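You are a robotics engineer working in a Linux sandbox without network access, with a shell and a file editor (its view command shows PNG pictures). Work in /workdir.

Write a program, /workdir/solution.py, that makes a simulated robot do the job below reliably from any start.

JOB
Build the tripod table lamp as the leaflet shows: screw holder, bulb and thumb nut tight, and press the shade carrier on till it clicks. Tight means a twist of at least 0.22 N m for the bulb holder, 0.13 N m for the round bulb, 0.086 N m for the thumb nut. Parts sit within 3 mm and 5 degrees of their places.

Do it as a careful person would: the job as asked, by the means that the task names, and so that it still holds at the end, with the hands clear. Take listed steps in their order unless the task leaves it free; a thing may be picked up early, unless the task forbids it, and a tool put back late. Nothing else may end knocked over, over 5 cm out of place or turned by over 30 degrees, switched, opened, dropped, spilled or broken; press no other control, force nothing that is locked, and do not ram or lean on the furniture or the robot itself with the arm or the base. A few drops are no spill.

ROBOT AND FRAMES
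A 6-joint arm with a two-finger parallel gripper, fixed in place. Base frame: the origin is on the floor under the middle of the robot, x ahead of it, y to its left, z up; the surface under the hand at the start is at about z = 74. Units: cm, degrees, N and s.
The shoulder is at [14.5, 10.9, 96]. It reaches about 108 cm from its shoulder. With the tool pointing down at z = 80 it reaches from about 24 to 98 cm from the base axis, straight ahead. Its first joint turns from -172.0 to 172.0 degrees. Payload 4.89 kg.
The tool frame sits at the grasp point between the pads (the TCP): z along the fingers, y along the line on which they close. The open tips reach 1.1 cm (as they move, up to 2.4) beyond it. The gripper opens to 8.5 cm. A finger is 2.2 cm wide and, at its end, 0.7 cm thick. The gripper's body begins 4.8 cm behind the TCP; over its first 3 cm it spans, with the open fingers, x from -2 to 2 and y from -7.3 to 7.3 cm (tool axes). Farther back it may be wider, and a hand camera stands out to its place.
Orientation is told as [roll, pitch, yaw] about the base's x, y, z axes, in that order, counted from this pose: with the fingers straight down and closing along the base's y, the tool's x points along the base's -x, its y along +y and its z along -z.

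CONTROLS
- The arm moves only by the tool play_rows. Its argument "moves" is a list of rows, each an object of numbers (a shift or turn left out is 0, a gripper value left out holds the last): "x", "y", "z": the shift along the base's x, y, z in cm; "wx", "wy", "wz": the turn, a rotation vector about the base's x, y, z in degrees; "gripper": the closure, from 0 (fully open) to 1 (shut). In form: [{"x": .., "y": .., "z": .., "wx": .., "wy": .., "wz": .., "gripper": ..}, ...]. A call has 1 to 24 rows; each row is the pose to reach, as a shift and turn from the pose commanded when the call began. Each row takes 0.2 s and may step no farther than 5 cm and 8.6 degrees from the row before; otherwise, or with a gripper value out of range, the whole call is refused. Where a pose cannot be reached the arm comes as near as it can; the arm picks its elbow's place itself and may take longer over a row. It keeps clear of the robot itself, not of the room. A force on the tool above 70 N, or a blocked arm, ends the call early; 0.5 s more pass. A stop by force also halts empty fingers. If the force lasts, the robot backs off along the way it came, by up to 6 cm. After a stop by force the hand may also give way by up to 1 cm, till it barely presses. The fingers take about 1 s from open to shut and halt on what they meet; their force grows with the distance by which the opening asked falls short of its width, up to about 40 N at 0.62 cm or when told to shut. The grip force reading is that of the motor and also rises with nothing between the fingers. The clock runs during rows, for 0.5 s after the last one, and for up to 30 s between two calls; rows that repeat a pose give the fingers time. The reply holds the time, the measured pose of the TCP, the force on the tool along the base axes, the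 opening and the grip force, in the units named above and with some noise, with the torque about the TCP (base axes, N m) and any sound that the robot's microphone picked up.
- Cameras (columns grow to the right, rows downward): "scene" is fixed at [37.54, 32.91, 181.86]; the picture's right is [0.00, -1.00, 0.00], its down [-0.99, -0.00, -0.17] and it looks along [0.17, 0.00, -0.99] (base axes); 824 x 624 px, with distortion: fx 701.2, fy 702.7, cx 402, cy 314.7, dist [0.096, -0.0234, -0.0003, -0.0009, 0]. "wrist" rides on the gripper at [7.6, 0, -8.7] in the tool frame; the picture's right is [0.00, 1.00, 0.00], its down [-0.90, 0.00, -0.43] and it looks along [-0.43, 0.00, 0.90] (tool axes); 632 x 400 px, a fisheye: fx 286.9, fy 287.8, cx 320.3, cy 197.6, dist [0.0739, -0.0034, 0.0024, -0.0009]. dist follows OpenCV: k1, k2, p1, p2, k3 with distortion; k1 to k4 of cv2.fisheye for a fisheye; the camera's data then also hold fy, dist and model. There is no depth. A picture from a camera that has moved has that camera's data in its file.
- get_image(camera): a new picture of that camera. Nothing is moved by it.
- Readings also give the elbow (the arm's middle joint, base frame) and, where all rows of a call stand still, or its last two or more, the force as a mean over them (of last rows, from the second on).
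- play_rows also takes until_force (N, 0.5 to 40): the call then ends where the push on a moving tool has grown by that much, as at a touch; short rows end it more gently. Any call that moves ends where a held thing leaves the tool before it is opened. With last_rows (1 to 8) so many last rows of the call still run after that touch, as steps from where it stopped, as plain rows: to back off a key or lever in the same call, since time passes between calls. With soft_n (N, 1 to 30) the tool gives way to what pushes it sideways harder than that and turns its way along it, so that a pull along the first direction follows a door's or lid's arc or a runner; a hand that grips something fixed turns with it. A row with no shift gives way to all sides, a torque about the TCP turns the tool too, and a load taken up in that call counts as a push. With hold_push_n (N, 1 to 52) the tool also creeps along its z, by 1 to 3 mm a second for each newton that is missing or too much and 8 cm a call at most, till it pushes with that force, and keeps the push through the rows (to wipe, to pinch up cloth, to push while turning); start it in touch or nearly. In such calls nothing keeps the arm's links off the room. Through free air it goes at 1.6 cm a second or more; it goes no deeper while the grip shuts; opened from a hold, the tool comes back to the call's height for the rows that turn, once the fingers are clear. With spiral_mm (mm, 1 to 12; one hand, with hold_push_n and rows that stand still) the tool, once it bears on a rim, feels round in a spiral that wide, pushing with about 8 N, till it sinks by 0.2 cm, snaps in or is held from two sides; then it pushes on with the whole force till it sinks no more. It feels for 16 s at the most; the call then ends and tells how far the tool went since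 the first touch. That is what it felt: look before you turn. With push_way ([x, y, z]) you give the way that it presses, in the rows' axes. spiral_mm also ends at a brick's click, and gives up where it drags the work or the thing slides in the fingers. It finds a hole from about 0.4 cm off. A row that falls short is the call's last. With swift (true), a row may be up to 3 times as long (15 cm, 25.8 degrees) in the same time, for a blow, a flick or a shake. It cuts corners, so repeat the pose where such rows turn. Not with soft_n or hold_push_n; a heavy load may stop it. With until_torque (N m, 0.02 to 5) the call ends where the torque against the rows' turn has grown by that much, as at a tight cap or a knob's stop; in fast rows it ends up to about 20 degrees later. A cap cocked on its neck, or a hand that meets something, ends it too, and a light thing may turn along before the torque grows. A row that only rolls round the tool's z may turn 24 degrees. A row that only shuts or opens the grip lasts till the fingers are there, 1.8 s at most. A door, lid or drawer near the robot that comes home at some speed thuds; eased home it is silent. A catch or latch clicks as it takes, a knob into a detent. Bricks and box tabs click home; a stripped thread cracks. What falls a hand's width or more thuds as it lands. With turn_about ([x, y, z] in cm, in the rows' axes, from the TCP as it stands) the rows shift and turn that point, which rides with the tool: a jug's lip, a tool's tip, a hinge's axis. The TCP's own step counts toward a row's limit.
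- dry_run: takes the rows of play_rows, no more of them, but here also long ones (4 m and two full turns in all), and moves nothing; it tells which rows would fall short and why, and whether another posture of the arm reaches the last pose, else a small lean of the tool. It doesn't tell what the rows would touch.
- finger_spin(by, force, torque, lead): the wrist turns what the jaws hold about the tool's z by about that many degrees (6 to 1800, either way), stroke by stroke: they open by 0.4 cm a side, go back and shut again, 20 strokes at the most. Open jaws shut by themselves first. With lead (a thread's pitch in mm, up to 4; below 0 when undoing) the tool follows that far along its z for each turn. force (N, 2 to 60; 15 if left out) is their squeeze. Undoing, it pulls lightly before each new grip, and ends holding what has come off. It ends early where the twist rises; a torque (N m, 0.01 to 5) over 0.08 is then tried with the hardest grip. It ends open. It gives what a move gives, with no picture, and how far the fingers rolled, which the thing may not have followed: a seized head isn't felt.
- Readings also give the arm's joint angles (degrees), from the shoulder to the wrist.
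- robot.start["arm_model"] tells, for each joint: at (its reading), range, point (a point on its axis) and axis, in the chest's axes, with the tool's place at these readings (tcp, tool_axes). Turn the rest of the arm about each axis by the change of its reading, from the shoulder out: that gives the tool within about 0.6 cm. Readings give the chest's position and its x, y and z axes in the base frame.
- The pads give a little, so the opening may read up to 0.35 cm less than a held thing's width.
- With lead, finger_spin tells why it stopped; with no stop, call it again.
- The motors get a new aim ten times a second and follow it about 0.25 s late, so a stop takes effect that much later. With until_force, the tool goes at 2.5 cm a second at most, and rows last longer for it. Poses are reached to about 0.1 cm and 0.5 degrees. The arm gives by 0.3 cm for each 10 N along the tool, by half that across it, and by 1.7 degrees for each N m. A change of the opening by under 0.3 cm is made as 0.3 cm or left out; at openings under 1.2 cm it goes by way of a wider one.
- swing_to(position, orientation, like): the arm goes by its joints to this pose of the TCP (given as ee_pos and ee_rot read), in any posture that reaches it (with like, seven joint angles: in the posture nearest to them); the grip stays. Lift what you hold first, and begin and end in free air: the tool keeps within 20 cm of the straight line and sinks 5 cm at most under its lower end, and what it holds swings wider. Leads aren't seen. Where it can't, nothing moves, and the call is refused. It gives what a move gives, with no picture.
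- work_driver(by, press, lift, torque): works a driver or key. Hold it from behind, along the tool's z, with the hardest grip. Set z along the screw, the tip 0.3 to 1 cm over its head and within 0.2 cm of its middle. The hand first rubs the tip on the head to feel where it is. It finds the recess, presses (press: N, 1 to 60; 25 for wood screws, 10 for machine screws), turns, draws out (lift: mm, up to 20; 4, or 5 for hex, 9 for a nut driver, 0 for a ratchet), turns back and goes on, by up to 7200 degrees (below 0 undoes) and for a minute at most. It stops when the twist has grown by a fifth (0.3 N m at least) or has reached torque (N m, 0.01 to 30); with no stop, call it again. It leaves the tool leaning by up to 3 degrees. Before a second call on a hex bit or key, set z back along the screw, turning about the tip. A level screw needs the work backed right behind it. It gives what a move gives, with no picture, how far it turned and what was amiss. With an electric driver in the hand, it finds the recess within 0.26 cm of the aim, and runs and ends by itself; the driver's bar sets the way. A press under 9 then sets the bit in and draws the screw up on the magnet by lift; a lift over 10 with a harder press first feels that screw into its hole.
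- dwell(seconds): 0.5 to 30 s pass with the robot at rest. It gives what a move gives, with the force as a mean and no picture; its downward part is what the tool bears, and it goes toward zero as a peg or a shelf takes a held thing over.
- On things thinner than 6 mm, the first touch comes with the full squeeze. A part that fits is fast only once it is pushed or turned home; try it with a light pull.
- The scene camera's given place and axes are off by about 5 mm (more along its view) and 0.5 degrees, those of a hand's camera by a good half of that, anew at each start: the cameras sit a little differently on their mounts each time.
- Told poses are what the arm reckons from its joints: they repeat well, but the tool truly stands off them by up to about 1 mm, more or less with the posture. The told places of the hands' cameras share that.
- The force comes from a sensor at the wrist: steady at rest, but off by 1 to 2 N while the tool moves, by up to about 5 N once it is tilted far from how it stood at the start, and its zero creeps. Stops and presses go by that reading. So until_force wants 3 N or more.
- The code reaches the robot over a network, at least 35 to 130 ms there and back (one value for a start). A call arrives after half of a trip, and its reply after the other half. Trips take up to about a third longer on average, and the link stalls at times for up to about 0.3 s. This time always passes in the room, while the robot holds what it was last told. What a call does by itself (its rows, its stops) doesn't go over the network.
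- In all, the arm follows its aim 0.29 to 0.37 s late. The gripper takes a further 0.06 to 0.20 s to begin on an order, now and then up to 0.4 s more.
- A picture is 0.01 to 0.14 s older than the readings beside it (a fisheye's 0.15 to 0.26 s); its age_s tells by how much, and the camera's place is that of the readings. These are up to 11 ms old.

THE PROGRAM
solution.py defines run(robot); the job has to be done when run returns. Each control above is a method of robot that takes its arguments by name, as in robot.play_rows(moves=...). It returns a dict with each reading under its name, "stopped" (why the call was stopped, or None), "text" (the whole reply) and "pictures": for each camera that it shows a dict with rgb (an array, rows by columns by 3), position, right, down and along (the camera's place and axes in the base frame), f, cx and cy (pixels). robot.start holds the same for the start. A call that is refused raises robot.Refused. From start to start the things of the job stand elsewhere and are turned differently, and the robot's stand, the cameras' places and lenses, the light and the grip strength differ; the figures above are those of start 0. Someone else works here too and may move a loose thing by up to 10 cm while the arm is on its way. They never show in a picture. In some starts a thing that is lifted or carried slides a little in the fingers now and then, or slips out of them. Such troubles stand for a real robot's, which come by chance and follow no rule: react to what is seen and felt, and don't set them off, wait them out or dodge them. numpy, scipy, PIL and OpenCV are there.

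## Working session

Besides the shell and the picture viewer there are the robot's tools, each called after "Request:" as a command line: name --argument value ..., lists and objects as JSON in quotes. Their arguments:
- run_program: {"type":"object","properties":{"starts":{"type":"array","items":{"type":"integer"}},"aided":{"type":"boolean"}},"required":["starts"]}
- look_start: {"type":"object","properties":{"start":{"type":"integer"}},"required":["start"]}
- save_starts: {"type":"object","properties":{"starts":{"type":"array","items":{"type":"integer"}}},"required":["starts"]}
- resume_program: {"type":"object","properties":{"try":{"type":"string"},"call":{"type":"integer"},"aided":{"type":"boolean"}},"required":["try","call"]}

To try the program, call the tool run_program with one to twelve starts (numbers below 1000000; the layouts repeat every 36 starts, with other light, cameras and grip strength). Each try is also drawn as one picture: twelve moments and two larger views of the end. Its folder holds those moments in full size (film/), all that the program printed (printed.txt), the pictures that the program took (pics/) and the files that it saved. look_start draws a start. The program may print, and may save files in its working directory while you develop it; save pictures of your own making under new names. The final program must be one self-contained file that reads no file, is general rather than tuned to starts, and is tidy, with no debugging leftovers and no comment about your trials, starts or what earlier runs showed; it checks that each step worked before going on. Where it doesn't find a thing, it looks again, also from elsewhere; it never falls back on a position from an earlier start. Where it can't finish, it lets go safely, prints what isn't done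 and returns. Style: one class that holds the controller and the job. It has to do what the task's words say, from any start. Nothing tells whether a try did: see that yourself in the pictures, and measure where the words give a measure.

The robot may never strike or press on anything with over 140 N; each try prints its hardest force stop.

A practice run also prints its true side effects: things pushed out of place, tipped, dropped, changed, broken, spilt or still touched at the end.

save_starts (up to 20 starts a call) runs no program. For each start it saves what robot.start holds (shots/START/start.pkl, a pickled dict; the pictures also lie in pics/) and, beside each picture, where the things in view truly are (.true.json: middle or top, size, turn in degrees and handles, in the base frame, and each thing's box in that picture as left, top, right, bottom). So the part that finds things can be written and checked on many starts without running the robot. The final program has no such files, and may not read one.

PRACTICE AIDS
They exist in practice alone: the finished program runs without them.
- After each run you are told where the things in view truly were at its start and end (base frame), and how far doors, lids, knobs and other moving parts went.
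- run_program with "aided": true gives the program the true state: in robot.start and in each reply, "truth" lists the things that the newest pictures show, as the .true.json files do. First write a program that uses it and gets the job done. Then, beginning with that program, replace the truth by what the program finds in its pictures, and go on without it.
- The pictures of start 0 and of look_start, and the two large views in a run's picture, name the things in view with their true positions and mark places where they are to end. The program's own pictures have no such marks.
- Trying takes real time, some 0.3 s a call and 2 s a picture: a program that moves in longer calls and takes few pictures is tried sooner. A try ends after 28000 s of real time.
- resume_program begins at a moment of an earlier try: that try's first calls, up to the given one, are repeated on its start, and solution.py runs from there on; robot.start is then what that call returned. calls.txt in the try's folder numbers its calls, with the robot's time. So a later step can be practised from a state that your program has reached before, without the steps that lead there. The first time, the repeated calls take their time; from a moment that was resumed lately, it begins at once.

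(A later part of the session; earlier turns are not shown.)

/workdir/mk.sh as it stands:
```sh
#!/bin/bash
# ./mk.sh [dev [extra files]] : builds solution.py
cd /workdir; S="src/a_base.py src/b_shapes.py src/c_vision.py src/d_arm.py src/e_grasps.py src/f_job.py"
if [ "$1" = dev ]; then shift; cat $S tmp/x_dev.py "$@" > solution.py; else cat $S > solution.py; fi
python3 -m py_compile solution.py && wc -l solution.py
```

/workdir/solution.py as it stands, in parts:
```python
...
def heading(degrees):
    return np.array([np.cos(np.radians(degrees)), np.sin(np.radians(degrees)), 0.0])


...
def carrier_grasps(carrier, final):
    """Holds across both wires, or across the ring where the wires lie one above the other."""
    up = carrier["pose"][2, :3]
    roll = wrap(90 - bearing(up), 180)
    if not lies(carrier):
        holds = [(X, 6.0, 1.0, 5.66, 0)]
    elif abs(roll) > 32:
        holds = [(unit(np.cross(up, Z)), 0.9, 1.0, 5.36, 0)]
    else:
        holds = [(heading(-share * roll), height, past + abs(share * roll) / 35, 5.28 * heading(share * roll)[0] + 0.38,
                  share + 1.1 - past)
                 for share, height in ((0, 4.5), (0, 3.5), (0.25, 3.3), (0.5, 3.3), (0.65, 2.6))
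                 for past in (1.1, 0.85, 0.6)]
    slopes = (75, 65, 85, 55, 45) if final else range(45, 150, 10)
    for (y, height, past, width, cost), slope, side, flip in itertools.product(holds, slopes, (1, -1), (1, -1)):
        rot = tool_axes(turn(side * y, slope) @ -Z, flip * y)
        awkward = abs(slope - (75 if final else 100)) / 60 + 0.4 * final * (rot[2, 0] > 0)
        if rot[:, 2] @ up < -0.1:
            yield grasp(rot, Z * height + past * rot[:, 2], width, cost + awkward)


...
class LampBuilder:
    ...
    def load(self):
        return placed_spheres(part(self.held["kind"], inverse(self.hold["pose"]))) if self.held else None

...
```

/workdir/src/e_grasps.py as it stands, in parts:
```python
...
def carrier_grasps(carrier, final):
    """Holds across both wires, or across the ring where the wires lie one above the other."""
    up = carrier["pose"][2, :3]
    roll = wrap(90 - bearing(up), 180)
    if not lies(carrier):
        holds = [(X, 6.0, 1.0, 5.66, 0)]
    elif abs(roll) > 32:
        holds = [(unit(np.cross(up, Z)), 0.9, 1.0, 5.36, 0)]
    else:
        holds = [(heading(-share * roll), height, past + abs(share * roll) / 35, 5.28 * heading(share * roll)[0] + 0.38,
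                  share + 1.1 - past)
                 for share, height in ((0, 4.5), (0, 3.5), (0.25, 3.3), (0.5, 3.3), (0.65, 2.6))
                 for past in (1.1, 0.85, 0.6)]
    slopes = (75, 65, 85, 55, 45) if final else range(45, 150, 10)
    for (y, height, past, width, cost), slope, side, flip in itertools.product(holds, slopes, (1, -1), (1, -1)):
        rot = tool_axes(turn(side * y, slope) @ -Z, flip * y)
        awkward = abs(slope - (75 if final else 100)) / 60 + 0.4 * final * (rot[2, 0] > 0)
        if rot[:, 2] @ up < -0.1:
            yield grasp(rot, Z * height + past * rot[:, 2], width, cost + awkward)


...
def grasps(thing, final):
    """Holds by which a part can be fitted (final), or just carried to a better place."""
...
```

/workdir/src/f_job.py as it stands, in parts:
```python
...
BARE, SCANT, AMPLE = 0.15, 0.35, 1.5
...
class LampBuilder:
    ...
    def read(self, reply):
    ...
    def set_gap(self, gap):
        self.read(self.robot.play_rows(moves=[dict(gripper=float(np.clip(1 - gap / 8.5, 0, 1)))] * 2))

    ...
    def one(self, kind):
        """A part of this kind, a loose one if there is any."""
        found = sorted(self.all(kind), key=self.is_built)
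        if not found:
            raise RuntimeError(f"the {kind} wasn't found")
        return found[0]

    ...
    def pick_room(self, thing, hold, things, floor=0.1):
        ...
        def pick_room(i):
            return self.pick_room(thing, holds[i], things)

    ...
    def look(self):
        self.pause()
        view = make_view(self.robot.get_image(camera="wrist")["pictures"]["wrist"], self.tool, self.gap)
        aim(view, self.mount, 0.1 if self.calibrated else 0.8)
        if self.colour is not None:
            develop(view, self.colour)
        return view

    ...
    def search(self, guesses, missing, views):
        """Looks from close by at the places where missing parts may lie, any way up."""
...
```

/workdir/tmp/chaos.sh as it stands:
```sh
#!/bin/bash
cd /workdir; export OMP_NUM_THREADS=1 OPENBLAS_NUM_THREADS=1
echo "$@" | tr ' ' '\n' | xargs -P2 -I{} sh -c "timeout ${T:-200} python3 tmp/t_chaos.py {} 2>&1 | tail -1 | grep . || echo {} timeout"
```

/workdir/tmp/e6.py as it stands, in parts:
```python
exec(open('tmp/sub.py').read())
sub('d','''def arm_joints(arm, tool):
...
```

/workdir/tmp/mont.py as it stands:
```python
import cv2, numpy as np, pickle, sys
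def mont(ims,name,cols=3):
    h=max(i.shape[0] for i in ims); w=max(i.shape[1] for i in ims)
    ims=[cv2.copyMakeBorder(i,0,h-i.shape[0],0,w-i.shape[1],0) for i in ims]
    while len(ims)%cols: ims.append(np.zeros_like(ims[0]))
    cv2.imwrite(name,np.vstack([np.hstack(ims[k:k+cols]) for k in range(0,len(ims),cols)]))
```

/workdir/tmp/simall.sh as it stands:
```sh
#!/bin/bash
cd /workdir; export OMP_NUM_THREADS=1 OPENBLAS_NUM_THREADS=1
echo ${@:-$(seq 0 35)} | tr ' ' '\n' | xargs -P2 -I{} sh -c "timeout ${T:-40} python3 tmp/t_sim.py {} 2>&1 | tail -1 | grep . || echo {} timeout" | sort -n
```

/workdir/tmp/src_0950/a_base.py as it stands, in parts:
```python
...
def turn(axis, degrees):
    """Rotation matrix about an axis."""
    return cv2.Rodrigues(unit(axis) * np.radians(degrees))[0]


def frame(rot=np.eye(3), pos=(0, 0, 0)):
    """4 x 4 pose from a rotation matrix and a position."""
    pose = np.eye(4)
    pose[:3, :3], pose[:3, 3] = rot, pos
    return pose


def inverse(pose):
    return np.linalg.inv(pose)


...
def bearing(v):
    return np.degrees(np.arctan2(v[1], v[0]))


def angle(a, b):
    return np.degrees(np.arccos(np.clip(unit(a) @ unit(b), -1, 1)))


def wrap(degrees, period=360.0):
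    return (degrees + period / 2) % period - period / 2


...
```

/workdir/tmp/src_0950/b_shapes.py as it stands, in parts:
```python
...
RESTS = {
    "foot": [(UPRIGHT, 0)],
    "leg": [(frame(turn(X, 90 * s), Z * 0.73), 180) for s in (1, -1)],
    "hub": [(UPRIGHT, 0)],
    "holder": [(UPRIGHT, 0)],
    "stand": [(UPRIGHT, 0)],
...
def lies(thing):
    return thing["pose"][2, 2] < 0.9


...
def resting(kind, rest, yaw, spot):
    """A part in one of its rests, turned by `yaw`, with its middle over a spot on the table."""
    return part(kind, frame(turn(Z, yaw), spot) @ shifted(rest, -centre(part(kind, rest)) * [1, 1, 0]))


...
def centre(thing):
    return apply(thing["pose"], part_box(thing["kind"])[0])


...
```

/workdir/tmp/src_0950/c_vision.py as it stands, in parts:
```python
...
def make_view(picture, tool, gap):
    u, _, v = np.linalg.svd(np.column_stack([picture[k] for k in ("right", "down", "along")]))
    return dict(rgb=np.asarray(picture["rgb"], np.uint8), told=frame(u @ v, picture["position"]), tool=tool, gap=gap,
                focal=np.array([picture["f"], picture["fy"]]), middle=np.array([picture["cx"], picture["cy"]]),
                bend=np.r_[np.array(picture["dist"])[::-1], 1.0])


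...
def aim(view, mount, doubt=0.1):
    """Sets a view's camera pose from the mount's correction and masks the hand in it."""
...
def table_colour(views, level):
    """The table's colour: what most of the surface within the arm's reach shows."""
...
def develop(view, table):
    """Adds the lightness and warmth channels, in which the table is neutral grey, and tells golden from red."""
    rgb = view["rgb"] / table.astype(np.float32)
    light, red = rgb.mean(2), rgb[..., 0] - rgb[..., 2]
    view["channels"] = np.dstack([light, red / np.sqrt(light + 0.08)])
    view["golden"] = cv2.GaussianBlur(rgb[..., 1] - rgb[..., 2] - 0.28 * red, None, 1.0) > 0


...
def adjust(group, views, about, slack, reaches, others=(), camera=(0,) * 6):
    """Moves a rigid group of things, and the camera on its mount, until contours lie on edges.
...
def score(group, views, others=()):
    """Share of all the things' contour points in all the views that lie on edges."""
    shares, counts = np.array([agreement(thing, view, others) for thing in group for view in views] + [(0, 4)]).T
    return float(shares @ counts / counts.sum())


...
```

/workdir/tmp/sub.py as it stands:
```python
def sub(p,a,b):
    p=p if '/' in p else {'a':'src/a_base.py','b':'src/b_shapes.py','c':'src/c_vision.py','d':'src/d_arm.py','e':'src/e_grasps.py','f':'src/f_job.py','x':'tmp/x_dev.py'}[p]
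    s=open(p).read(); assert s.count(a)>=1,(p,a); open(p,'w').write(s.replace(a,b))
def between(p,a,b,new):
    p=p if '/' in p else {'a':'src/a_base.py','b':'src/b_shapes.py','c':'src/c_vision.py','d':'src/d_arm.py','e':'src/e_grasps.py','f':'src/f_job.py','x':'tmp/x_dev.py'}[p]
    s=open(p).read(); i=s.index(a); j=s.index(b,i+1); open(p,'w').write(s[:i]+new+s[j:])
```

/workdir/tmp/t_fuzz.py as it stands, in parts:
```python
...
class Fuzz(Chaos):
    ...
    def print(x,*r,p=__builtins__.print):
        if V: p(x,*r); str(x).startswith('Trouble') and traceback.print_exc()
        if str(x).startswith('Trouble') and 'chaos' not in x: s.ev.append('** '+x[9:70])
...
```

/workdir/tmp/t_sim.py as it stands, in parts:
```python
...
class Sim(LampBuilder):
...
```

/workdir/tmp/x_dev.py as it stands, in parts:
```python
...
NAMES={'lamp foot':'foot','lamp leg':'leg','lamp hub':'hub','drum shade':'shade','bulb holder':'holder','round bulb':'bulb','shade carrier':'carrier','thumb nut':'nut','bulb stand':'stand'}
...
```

View /workdir/tmp/m.png

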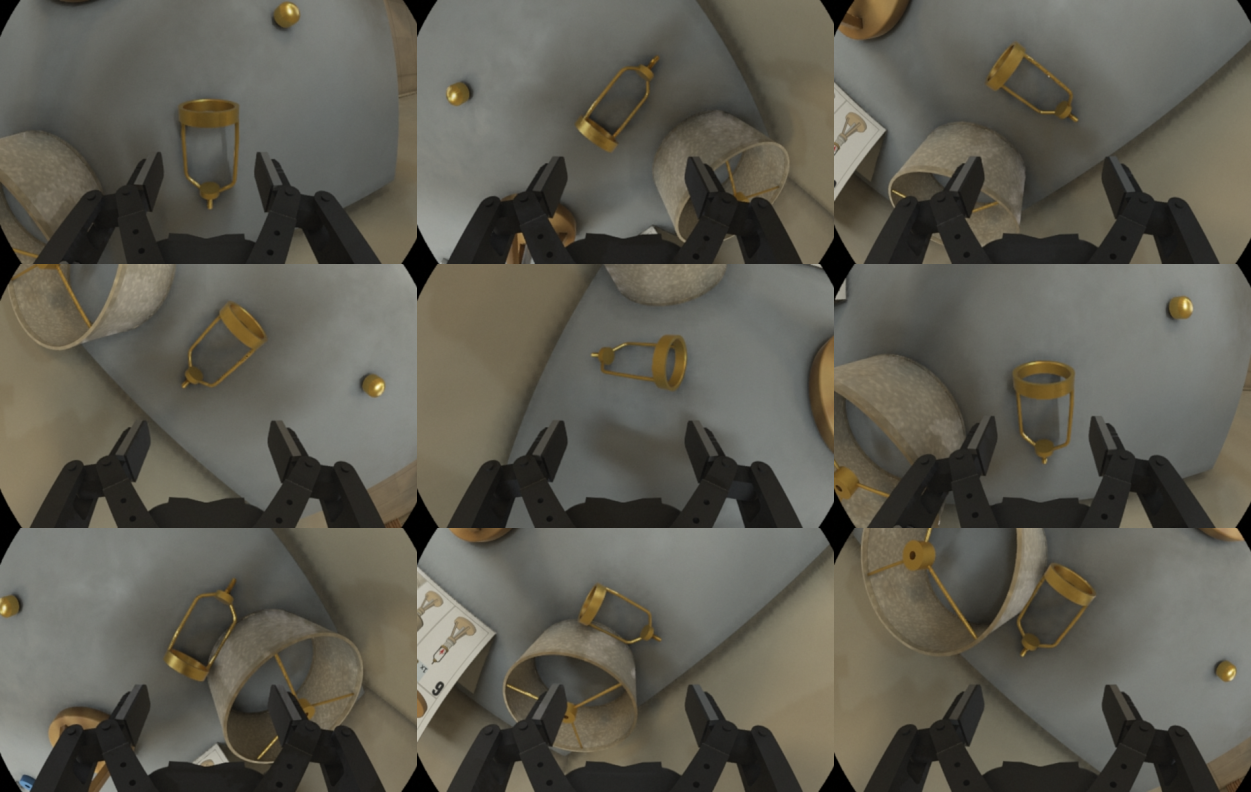

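```bash
cd /workdir && python3 - <<'E'
import glob,os
run='runs/089_start196'
P=sorted(int(os.path.basename(f).split('_')[0]) for f in glob.glob(run+'/pics/*_wrist.json'))
L=[l.split() for l in open(run+'/calls.txt')]; C=[int(l[0]) for l in L if l[3]=='get_image']
print(len(P),len(C),P[:3],C[:3]); off=len(P)-len(C)
for n in (665,740):
    c=C[P.index(n)-off]; print(n,c,[(l[0],l[1],l[3][:4]) for l in L[c-2:c+9]])
E
```

```text
144 143 [0, 3, 7] [3, 6, 9]
665 607 [('606', '1269.5', 'dwel'), ('607', '1269.6', 'get_'), ('608', '1271.0', 'play'), ('609', '1273.5', 'play'), ('610', '1274.6', 'play'), ('611', '1275.7', 'play'), ('612', '1276.8', 'play'), ('613', '1278.1', 'play'), ('614', '1280.2', 'play'), ('615', '1282.5', 'play'), ('616', '1287.1', 'play')]
740 679 [('678', '1455.3', 'dwel'), ('679', '1455.4', 'get_'), ('680', '1456.8', 'play'), ('681', '1459.3', 'play'), ('682', '1460.4', 'play'), ('683', '1461.5', 'play'), ('684', '1462.6', 'play'), ('685', '1463.8', 'play'), ('686', '1465.8', 'play'), ('687', '1468.1', 'play'), ('688', '1470.0', 'play')]
```

```bash
cd /workdir && cat > tmp/x_196.py <<'E'
def MAIN(d):
    def show(tag):
        d.look(); T=[u for u in d.truth if NAMES.get(u['name'])=='carrier']
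        print(tag,'gap',d.gap,'F',d.reply['wrist_force'],'grip',d.reply['grip_force'],'tool',d.tool[:3,3],d.tool[:3,1],d.tool[:3,2],T and (T[0]['centre'],T[0]['yaw'],T[0]['tilt']))
    show('before'); d.set_gap(0); print('gap',d.gap); show('shut'); d.set_gap(6.9); show('open')
E
./mk.sh dev tmp/x_196.py
```

```text
2470 solution.py
```

Request:
resume_program --try "089_start196" --call 612 --aided true

```text
start 196: the program ran to its end; ended at 1283 s after 8 calls; force stops 0; side effects: tl harp is still touched; picture: runs/090_start196/film.png
truly, at the start (base frame, cm): lamp foot middle [24.1, 73.8, 82.1], turned -44.0 degrees; lamp leg middle [30.3, 60.3, 74.7], turned -30.0 degrees; lamp leg middle [45.4, 60.5, 74.7], turned -43.0 degrees; lamp leg middle [54.1, 54.7, 74.7], turned -41.0 degrees; lamp hub middle [13.0, 62.0, 75.0], turned -88.0 degrees; drum shade middle [14.8, 99.6, 79.3], turned -118.0 degrees; bulb holder middle [31.4, 43.5, 75.8], turned 116.0 degrees; round bulb middle [35.6, 52.6, 75.5], turned 80.0 degrees; shade carrier middle [0.4, 83.5, 75.8], turned -149.0 degrees; thumb nut middle [2.1, 65.2, 75.2], turned -14.0 degrees; bulb stand middle [42.8, 43.5, 75.0], turned -45.0 degrees; block letter middle [46.3, 35.7, 77.4], turned -45.0 degrees; block letter middle [52.7, 42.1, 77.4], turned -45.0 degrees
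truly, at the end (base frame, cm): lamp foot middle [26.0, 70.3, 82.1], turned 173.0 degrees; lamp leg middle [22.8, 69.0, 81.6], turned -157.0 degrees; lamp leg middle [28.7, 68.2, 81.6], turned -36.0 degrees; lamp leg middle [26.4, 73.6, 81.6], turned 83.0 degrees; lamp hub middle [25.9, 70.4, 88.0], turned -87.0 degrees; drum shade middle [14.8, 99.6, 79.3], turned -118.0 degrees; bulb holder middle [26.0, 70.3, 90.8], turned 100.0 degrees; round bulb middle [26.0, 70.3, 94.4], turned 128.0 degrees; shade carrier middle [1.8, 84.5, 76.2], turned 41.0 degrees; thumb nut middle [2.1, 65.2, 75.2], turned -14.0 degrees
real 7 s cpu 1 s mem 94 MB
```

```bash
cd /workdir && cp tmp/final_1015.py solution.py; cat runs/090_start196/log.txt | cut -c1-220; python3 - <<'E'
import pickle,cv2,numpy as np
S=pickle.load(open('/workdir/runs/090_start196/shots.pkl','rb'))
cv2.imwrite('/workdir/tmp/m.png',np.hstack([s['rgb'][100:400,130:510,::-1] for s in S]))
E
```

```text
before gap 6.72 F [-0.5, -0.2, 1.0] grip 0.0 tool [ 2.23 81.04 76.91] [-0.82 -0.56  0.15] [ 0.05 -0.32 -0.95] ([0.4, 83.5, 75.8], -149.0, 101)
      [3] play_rows {'stopped': 'stopped in row 1: the held thing left the tool; the commanded pose is now the measured one'} gap 2.21
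gap 2.21
shut gap 0.0 F [-0.8, -0.4, 0.7] grip 33.1 tool [ 2.22 81.04 76.92] [-0.82 -0.56  0.15] [ 0.05 -0.32 -0.95] ([0.6, 83.4, 76.7], 34.0, 90)
open gap 6.89 F [-0.6, -0.3, 1.1] grip 0.1 tool [ 2.23 81.05 76.92] [-0.82 -0.56  0.15] [ 0.05 -0.32 -0.95] ([1.8, 84.5, 76.2], 41.0, 96)
real 7 s cpu 1 s mem 94 MB
```

View /workdir/tmp/m.png

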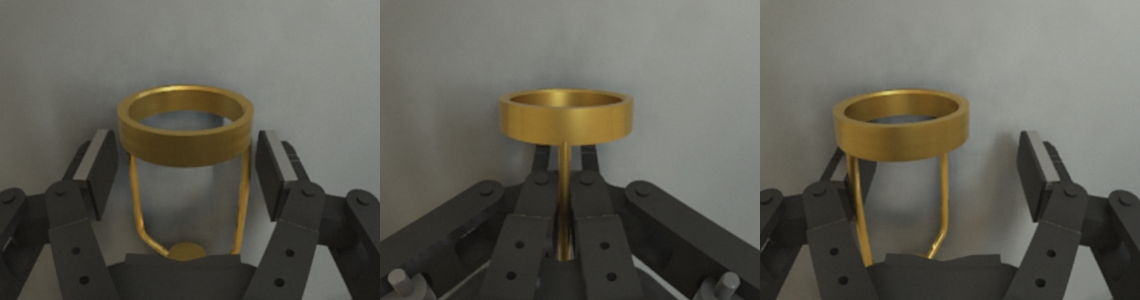

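```bash
cd /workdir && cat runs/0[4-8]*/printed.txt 2>/dev/null | grep Trouble | sed 's/(.*//' | sort | uniq -c | sort -rn | head -24; python3 - <<'E'
import glob,re,collections
R=collections.defaultdict(list)
for f in sorted(glob.glob('/workdir/runs/0[5-8]*/log.txt')):
    L=open(f).read().split('\n')
    for i,l in enumerate(L):
        m=re.search(r'pick carrier .* cost ([\d.]+)',l)
        if m:
            nxt=' '.join(L[i+1:i+5]); g=re.search(r'held gap ([\d.]+)',nxt)
            R[round(float(m[1])*4)/4].append('miss:'+f.split('/')[3] if "isn't between" in nxt and not g else 'slip' if 'slipped' in nxt else 'ok')
for k in sorted(R): print(k,dict(collections.Counter(R[k])))
E
```

```text
     33 Trouble: the shade wasn't found.
     27 Trouble: the leg slipped out of the fingers.
     23 Trouble: the leg isn't where it was.
     21 Trouble: the shade was dropped.
     21 Trouble: the nut slipped out of the fingers.
     18 Trouble: the shade slipped out of the fingers.
     18 Trouble: the nut can't be reached.
     18 Trouble: the leg was dropped.
     18 Trouble: no free way for the arm.
     16 Trouble: too few places to look from.
     15 Trouble: the leg isn't between the fingers.
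     15 Trouble: the foot isn't where it was seen.
     15 Trouble: a move ended short 
     14 Trouble: the leg doesn't go on.
     14 Trouble: the bulb was dropped.
     12 Trouble: there is no good place for the lamp.
     12 Trouble: the nut was dropped.
     12 Trouble: the hub was dropped.
     12 Trouble: the holder was dropped.
     12 Trouble: the carrier was dropped.
     12 Trouble: the carrier can't be reached.
     11 Trouble: the leg can't be reached.
     11 Trouble: the carrier slipped out of the fingers.
     10 Trouble: the carrier isn't where it was.
0.0 {'ok': 45, 'slip': 2}
0.25 {'ok': 30, 'slip': 1}
0.5 {'ok': 30, 'slip': 1}
0.75 {'ok': 23, 'miss:071_start124': 1, 'miss:080_start160': 1}
1.0 {'ok': 8}
1.25 {'ok': 1}
1.5 {'ok': 1}
2.75 {'ok': 1}
```

```bash
cd /workdir && cat > tmp/t_196.py <<'E'
exec(open('tmp/lib.py').read())
for f in ('e_grasps','f_job'): exec(compile(open(f'src/{f}.py').read(),f'src/{f}.py','exec'))
import json
np.set_printoptions(precision=2,suppress=True)
run='runs/089_start196/pics/'
def view(n):
    c=json.load(open(f'{run}{n}_wrist.json')); c['rgb']=cv2.imread(f'{run}{n}_wrist.png')[...,::-1].copy()
    for k in ('position','right','down','along'): c[k]=np.array(c[k])
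    return c
S=pickle.load(open('runs/090_start196/shots.pkl','rb'))[0]
cam=lambda c: frame(np.column_stack([c['right'],c['down'],c['along']]),c['position'])
off=inverse(S['tool'])@cam(S)
col=None
for name,c,gap in [('665',view(665),6.72),('grip',S,6.72)]:
    v=make_view(c,cam(c)@inverse(off),gap); aim(v,frame(),0.4)
    if col is None: col=table_colour([v],74.)
    develop(v,col)
    for r in (0,1):
        best=[]
        for yaw in (111,121,131):
            t=resting('carrier',RESTS['carrier'][r][0],yaw,np.r_[.4,83.5,74]); v2=dict(v)
            adjust([t],[v2],frame(pos=centre(t)),(.6,.6,.5,1,1,8),(0.8,0.5,0.35,0.25,0.15,0.12))
            best.append((round(score([t],[v2]),2),yaw,t))
        sc,yaw,t=max(best,key=lambda b:b[0]); X_=t['pose'][:3,0]; y=S['tool'][:3,1]
        print(name,r,sc,yaw,centre(t),'wire axis',X_*np.sign(X_@y),'tool y',y,'angle %.0f'%min(angle(X_,y),angle(-X_,y)))
E
python3 tmp/t_196.py 2>&1 | tail -8
```

```text
                       quantiles=q,
    ...<2 lines>...
                       out=out,
                       weights=wgt)
    slices_having_nans = np.isnan(arr[-1, ...])
                                  ~~~^^^^^^^^^
IndexError: index -1 is out of bounds for axis 0 with size 0
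```

```bash
cd /workdir && for r in 071_start124 080_start160 053_start16 059_start88; do echo $r; grep -A3 "pick carrier" runs/$r/log.txt | cut -c1-165 | grep -v "^--" | head -9; done; cat > tmp/t_196.py <<'E'
exec(open('tmp/lib.py').read())
for f in ('e_grasps','f_job'): exec(compile(open(f'src/{f}.py').read(),f'src/{f}.py','exec'))
import glob,re
np.set_printoptions(precision=2,suppress=True)
rows=[]
for f in sorted(glob.glob('runs/0[5-8]*/log.txt')):
    L=open(f).read().split('\n'); S=None
    for i,l in enumerate(L):
        m=re.search(r'pick carrier .* cost ([\d.]+)',l); n=m and re.search(r"refit carrier \['(\d+)'\] OK",L[i+1])
        if n and float(m[1])>0.45:
            try: S=S or pickle.load(open(f.replace('log.txt','shots.pkl'),'rb'))
            except Exception: continue
            s=S[int(n[1])]; t=[u for u in s['state']['things'] if u['kind']=='carrier'][0]; T=inverse(t['pose'])@s['tool']; up=t['pose'][2,:3]
            if lies(t): print(f.split('/')[1],m[1],'roll %.0f'%wrap(90-bearing(up),180),'mismatch %.0f'%wrap(bearing(T[:3,1]),180),'slope %.0f'%angle(T[:3,2],-Z),'h %.1f'%(T[2,3]+6*T[2,2]),'MISS' if "isn't between" in ' '.join(L[i+1:i+4]) else re.findall(r'held gap ([\d.]+)',' '.join(L[i+1:i+4])))
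E
python3 tmp/t_196.py | awk '$6!=0 && $6!="-0" || /MISS/' | head -40
```

```text
071_start124
    [579 1262s] pick carrier [ 4. 79. 77.] cost 0.82 q [ 84.  69.  33.  84.  94. -41.]
    [583 1271s] refit carrier ['79'] OK 0.77 moved [ 0.04  0.06  0.11  0.93 -1.3  -0.12] err [-0.08 -0.05  0.07] tilt 101.3/101
Trouble: the carrier isn't between the fingers.
[590 1284s] survey
    [649 1425s] pick carrier [ 8. 82. 77.] cost 0.73 q [ 82.  65.  42. 100.  92. -55.]
    [654 1447s] refit carrier ['98'] OK 0.83 moved [ 0.    0.01  0.15 -0.69  0.17 -0.15] err [ 0.   -0.08  0.03] tilt 101.5/101
    [661 1458s] held gap 5.4 F [0.6, 1.1, -0.9]
    [661 1458s] set_down
    [689 1502s] pick carrier [ 9. 84. 77.] cost 0.82 q [ 85.  70.  32.  94. 104. -77.]
080_start160
    [639 1404s] pick carrier [ 4. 79. 77.] cost 0.82 q [ 84.  69.  33.  84.  94. -41.]
    [643 1414s] refit carrier ['97'] OK 0.82 moved [ 0.05 -0.04  0.09 -0.09 -0.14 -0.09] err [-0.11 -0.1   0.03] tilt 101.3/101
Trouble: the carrier isn't between the fingers.
[652 1429s] survey
    [727 1615s] pick carrier [ 6. 81. 77.] cost 0.17 q [ 87.  65.  44. 103. 107. -44.]
    [731 1625s] refit carrier ['121'] OK 0.81 moved [-0.04 -0.01  0.09  0.09 -0.61  0.19] err [-0.05 -0.13  0.  ] tilt 101.3/101
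    [738 1636s] held gap 5.47 F [0.5, 1.4, -1.9]
    [739 1640s] DROP carrier 13 27 [10.85 83.72 89.21]
    [817 1830s] pick carrier [14. 82. 77.] cost 0.42 q [ 84.  65.  46. 111. 115. -40.]
053_start16
    [351 704s] pick carrier [ 4. 79. 77.] cost 0.58 q [ 77.  64.  45.  93.  70. -46.]
    [356 715s] refit carrier ['59'] OK 0.85 moved [ 0.05 -0.07  0.21  0.17 -0.77  0.19] err [-0.04 -0.1   0.01] tilt 101.4/101
    [363 726s] held gap 5.47 F [-0.8, -0.1, -0.2]
    [363 726s] set_down
    [622 1295s] pick carrier [-0. 78. 77.] cost 0.42 q [87. 68. 36. 88. 96. -8.]
    [626 1301s] refit carrier ['77'] NO 0.00 moved [0. 0. 0. 0. 0. 0.] err [ 7.15  1.42 -0.  ] tilt 101.4/101
Trouble: the carrier isn't where it was.
[627 1302s] survey
    [686 1442s] pick carrier [-9. 76. 77.] cost 0.58 q [ 94.  57.  62. 119. 102.  13.]
059_start88
    [814 1681s] pick carrier [ 4. 79. 77.] cost 0.82 q [ 85.  69.  34.  85.  94. -41.]
    [818 1687s] refit carrier ['122'] OK 0.79 moved [ 0.06 -0.04  0.16 -1.13  1.04 -0.64] err [-0.08 -0.07  0.07] tilt 101.2/101
Trouble: the carrier doesn't lie as it seemed.
[819 1688s] survey
    [866 1788s] pick carrier [ 4. 79. 77.] cost 0.82 q [ 84.  69.  33.  84.  94. -41.]
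    [871 1800s] refit carrier ['137'] OK 0.80 moved [-0.    0.01  0.08  0.34 -0.18 -0.02] err [-0.11 -0.04  0.05] tilt 101.2/101
    [878 1810s] held gap 5.25 F [-0.3, -0.7, -1.2]
    [883 1820s] refit foot ['138'] OK 0.68 moved [ 0.02  0.06 -0.14  0.    0.    0.  ] err [-0.01 -0.07 -0.08] tilt 0.0/0 yaw 1.9
    [944 1966s] pick carrier [31. 41. 77.] cost 0.00 q [ 42.  36.  98. 106.  87. -17.]
053_start16 0.58 roll -23 mismatch 11 slope 105 h 3.2 ['5.38']
053_start16 0.67 roll -13 mismatch 7 slope 85 h 3.3 ['5.44']
056_start43 0.67 roll 15 mismatch -8 slope 85 h 3.3 ['5.43']
057_start78 1.32 roll -29 mismatch 7 slope 85 h 3.4 ['5.43']
059_start82 0.75 roll 27 mismatch -7 slope 75 h 3.6 ['5.43']
059_start85 0.92 roll 22 mismatch -11 slope 65 h 3.6 ['5.4']
059_start88 0.82 roll 23 mismatch -15 slope 85 h 2.6 []
059_start88 0.82 roll 25 mismatch -16 slope 85 h 2.6 ['5.25']
063_start91 0.75 roll -27 mismatch 6 slope 75 h 3.6 ['5.43']
063_start92 0.75 roll 26 mismatch -13 slope 75 h 3.5 ['5.37']
064_start102 0.82 roll 4 mismatch -2 slope 85 h 2.7 ['5.5']
064_start99 1.40 roll 29 mismatch -14 slope 75 h 3.6 ['5.33']
065_start109 2.83 roll -9 mismatch 29 slope 90 h 4.5 ['0.41']
071_start121 0.92 roll 26 mismatch -13 slope 65 h 3.6 ['5.36']
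071_start124 0.82 roll 26 mismatch -17 slope 85 h 2.6 MISS
071_start124 0.73 roll 14 mismatch -9 slope 95 h 2.6 ['5.4']
071_start124 0.82 roll 16 mismatch -10 slope 85 h 2.6 ['5.4']
071_start127 0.75 roll -27 mismatch 7 slope 75 h 3.6 ['5.43']
071_start128 0.90 roll 30 mismatch -19 slope 75 h 2.8 ['5.21']
080_start155 0.92 roll -29 mismatch 7 slope 85 h 3.4 ['5.45']
080_start157 0.82 roll 25 mismatch -16 slope 65 h 2.7 ['5.32']
080_start158 0.58 roll 21 mismatch -5 slope 105 h 3.0 ['5.45']
080_start160 0.82 roll 25 mismatch -16 slope 85 h 2.7 MISS
```

```bash
cd /workdir && python3 - <<'E'
exec(open('tmp/sub.py').read())
sub('e','''                 for past in (1.1, 0.85, 0.6)]
''','''                 for past in (1.1, 0.85, 0.6) if abs(share * roll) < 14]
''')
sub('e','''    """Holds across both wires, or across the ring where the wires lie one above the other."""
''','''    """Holds across both wires, so near their plane that the pads don't roll the carrier over,
    or across the ring where the wires lie one above the other."""
''')
E
T=120 tmp/simall.sh > tmp/sim.txt; grep -c OK tmp/sim.txt; grep -v OK tmp/sim.txt; grep carrier tmp/sim.txt | cut -c1-150
```

```text
35
20 timeout
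7 OK 12s 1359 rows foot 0/-120; relay carrier 8 t101; foot 28/0^
16 OK 13s 1232 rows foot 0/-40; foot 0/-120; relay carrier 0 t101; foot 4/0
33 OK 17s 1430 rows foot 0/-40; foot 0/-120; relay carrier 26 t101; foot 41/0^
```

```bash
cd /workdir && export OMP_NUM_THREADS=1; cat > tmp/t_20.py <<'E'
exec(open('tmp/t_sim.py').read().split("if __name__")[0])
for i in range(36):
    s=Sim(i); t=s.one('carrier'); 
    if lies(t) and abs(wrap(90-bearing(t['pose'][2,:3]),180))>21:
        H=grasps(t,True); R=np.array([s.pick_room(t,h,[]) for h in H])
        print(i,'roll %.1f'%wrap(90-bearing(t['pose'][2,:3]),180),len(H),(R>SCANT).sum(),sorted({round(abs(wrap(bearing(h['pose'][:3,1]),180))) for h,r in zip(H,R) if r>SCANT}))
E
python3 tmp/t_20.py; V=1 timeout 100 python3 -u tmp/t_sim.py 20 2>&1 | tail -8 | cut -c1-160
```

```text
13 roll 25.0 120 28 [0, 6, 12]
16 roll 24.5 120 0 []
19 roll -27.1 120 24 [7, 14]
20 roll 28.7 90 0 []
24 roll 23.0 120 17 [6, 12]
  pick leg [52.1 55.6 74.7] tilt 34 room 1.47 [ 43.6  62.6  47.2  78.1 102.9 -19.8]
  pick leg [61.  40.9 74.7] tilt 40 room 2.30 [ 33.2  59.6  55.5  81.5 113.1 -30.6]
  pick foot [35.7 60.1 82.1] tilt 0 room 0.35 [ 52.2  29.2  87.8 117.1  90.  -17.9]
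  pick leg [57.8 50.3 74.7] tilt 30 room 2.38 [ 37.6  58.   56.3  87.8 104.6 -26.8]
  pick bulb [44.3 47.5 75.4] tilt 28 room 3.00 [ 26.4  33.3 121.2 166.6  64.6 116.7]
```

```bash
cd /workdir && python3 - <<'E'
exec(open('tmp/sub.py').read())
sub('e',' if abs(share * roll) < 14]',']')
sub('e','''    """Holds across both wires, so near their plane that the pads don't roll the carrier over,
    or across the ring where the wires lie one above the other."""
''','''    """Holds across both wires, or across the ring where the wires lie one above the other."""
''')
E
./mk.sh; cmp solution.py tmp/final_1015.py && echo same; export OMP_NUM_THREADS=1; cat > tmp/t_20.py <<'E'
exec(open('tmp/t_sim.py').read().split("if __name__")[0])
src=open('src/e_grasps.py').read()
for i in (16,20):
    s=Sim(i); t=s.one('carrier')
    for h in (2.0,2.6,3.3):
      row=[]
      for sh in (0,.25,.35,.45,.55,.65):
        exec(src.replace("((0, 4.5), (0, 3.5), (0.25, 3.3), (0.5, 3.3), (0.65, 2.6))",f"(({sh},{h}),)"))
        H=grasps(t,True); R=np.array([s.pick_room(t,x,[]) for x in H]); row.append('%d/%.2f'%((R>SCANT).sum(),R.max()))
      print(i,h,row)
E
python3 tmp/t_20.py
```

```text
2358 solution.py
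same
16 2.0 ['0/-inf', '0/-inf', '0/-inf', '0/-inf', '0/-inf', '6/3.00']
16 2.6 ['0/-inf', '0/-inf', '0/-inf', '0/-inf', '0/-inf', '4/3.00']
16 3.3 ['0/-inf', '0/-inf', '0/-inf', '0/-inf', '0/-inf', '0/-inf']
20 2.0 ['2/3.00', '6/3.00', '11/3.00', '18/3.00', '19/3.00', '23/3.00']
20 2.6 ['0/-0.11', '2/3.00', '6/3.00', '9/3.00', '12/3.00', '18/3.00']
20 3.3 ['0/-0.25', '0/-0.05', '2/3.00', '4/3.00', '9/3.00', '9/3.00']
```

```bash
cd /workdir && python3 - <<'E'
exec(open('tmp/sub.py').read())
sub('e','''(0.5, 3.3), (0.65, 2.6))
                 for past in (1.1, 0.85, 0.6)]
''','''(0.5, 3.3), (0.3, 2.6), (0.42, 2.6), (0.65, 2.6))
                 for past in (1.1, 0.85, 0.6) if abs(share * roll) < 14]
''')
sub('e','''    """Holds across both wires, or across the ring where the wires lie one above the other."""
''','''    """Holds across both wires, so near their plane that the pads don't roll the carrier over,
    or across the ring where the wires lie one above the other."""
''')
E
export OMP_NUM_THREADS=1; cat > tmp/t_20.py <<'E'
exec(open('tmp/t_sim.py').read().split("if __name__")[0])
s=Sim(20); t=s.one('carrier')
for tilt in (99,101,103):
  row=[]
  for roll in (-32,-28,-22,0,14,22,25,28,30,31.9):
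    u=resting('carrier',frame(turn(Y,tilt)@turn(Z,90+roll),Z*2.9),100,np.r_[30,55,74]); H=grasps(u,True); row.append('%d:%d'%(roll,sum(s.pick_room(u,x,[])>0.9 for x in H)))
  print(tilt,*row)
E
python3 tmp/t_20.py; T=120 tmp/simall.sh > tmp/sim.txt; grep -c OK tmp/sim.txt; grep -v OK tmp/sim.txt; grep "carrier\|^20 " tmp/sim.txt | cut -c1-150
```

```text
99 -32:17 -28:36 -22:106 0:198 14:185 22:107 25:72 28:37 30:25 31:19
101 -32:8 -28:20 -22:72 0:189 14:168 22:72 25:51 28:21 30:13 31:8
103 -32:2 -28:13 -22:54 0:189 14:150 22:54 25:36 28:13 30:6 31:2
36
7 OK 13s 1328 rows foot 0/-120; relay carrier 8 t101; foot 28/0^
16 OK 13s 1240 rows foot 0/-40; foot 0/-120; relay carrier 0 t101; foot 4/0
20 OK 15s 1192 rows foot 0/-40; foot 28/0^
33 OK 16s 1430 rows foot 0/-40; foot 0/-120; relay carrier 26 t101; foot 41/0^
```

```bash
cd /workdir && T=100 tmp/chaos.sh $(for i in $(seq 300 319); do echo $i,carrier,drop; done) > tmp/ch.txt; grep -c " OK " tmp/ch.txt; grep -v " OK " tmp/ch.txt | cut -c1-220; ./mk.sh && cp solution.py tmp/final_1145.py && awk 'length>120' solution.py | wc -l; diff tmp/final_1015.py solution.py | head -20
```

```text
20
2359 solution.py
1
1138c1138,1139
<     """Holds across both wires, or across the ring where the wires lie one above the other."""
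---
>     """Holds across both wires, so near their plane that the pads don't roll the carrier over,
>     or across the ring where the wires lie one above the other."""
1148,1149c1149,1150
<                  for share, height in ((0, 4.5), (0, 3.5), (0.25, 3.3), (0.5, 3.3), (0.65, 2.6))
<                  for past in (1.1, 0.85, 0.6)]
---
>                  for share, height in ((0, 4.5), (0, 3.5), (0.25, 3.3), (0.5, 3.3), (0.3, 2.6), (0.42, 2.6), (0.65, 2.6))
>                  for past in (1.1, 0.85, 0.6) if abs(share * roll) < 14]
```

```bash
cd /workdir && python3 - <<'E'
exec(open('tmp/sub.py').read())
sub('e','''        holds = [(heading(-share * roll), height,''','''        places = ((0, 4.5), (0, 3.5), (0.25, 3.3), (0.5, 3.3), (0.3, 2.6), (0.42, 2.6), (0.65, 2.6))
        holds = [(heading(-share * roll), height,''')
sub('e','''                 for share, height in ((0, 4.5), (0, 3.5), (0.25, 3.3), (0.5, 3.3), (0.3, 2.6), (0.42, 2.6), (0.65, 2.6))
                 for past in (1.1, 0.85, 0.6) if''','''                 for share, height in places for past in (1.1, 0.85, 0.6) if''')
E
./mk.sh && cp solution.py tmp/final_1145.py && awk 'length>120' solution.py | wc -l; grep -n "^def carrier_grasps" -A24 solution.py; OMP_NUM_THREADS=1 python3 tmp/t_sim.py 16 | tail -1
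```

```text
2359 solution.py
0
1137:def carrier_grasps(carrier, final):
1138-    """Holds across both wires, so near their plane that the pads don't roll the carrier over,
1139-    or across the ring where the wires lie one above the other."""
1140-    up = carrier["pose"][2, :3]
1141-    roll = wrap(90 - bearing(up), 180)
1142-    if not lies(carrier):
1143-        holds = [(X, 6.0, 1.0, 5.66, 0)]
1144-    elif abs(roll) > 32:
1145-        holds = [(unit(np.cross(up, Z)), 0.9, 1.0, 5.36, 0)]
1146-    else:
1147-        places = ((0, 4.5), (0, 3.5), (0.25, 3.3), (0.5, 3.3), (0.3, 2.6), (0.42, 2.6), (0.65, 2.6))
1148-        holds = [(heading(-share * roll), height, past + abs(share * roll) / 35, 5.28 * heading(share * roll)[0] + 0.38,
1149-                  share + 1.1 - past)
1150-                 for share, height in places for past in (1.1, 0.85, 0.6) if abs(share * roll) < 14]
1151-    slopes = (75, 65, 85, 55, 45) if final else range(45, 150, 10)
1152-    for (y, height, past, width, cost), slope, side, flip in itertools.product(holds, slopes, (1, -1), (1, -1)):
1153-        rot = tool_axes(turn(side * y, slope) @ -Z, flip * y)
1154-        awkward = abs(slope - (75 if final else 100)) / 60 + 0.4 * final * (rot[2, 0] > 0)
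1155-        if rot[:, 2] @ up < -0.1:
1156-            yield grasp(rot, Z * height + past * rot[:, 2], width, cost + awkward)
1157-
1158-
1159-def wire_grasps(carrier):
1160-    """Holds on one wire of a lying carrier, for which the hand needs little room and may lean well aside."""
1161-    up = carrier["pose"][2, :3]
16 OK 12s 1240 rows foot 0/-40; foot 0/-120; relay carrier 0 t101; foot 4/0
```

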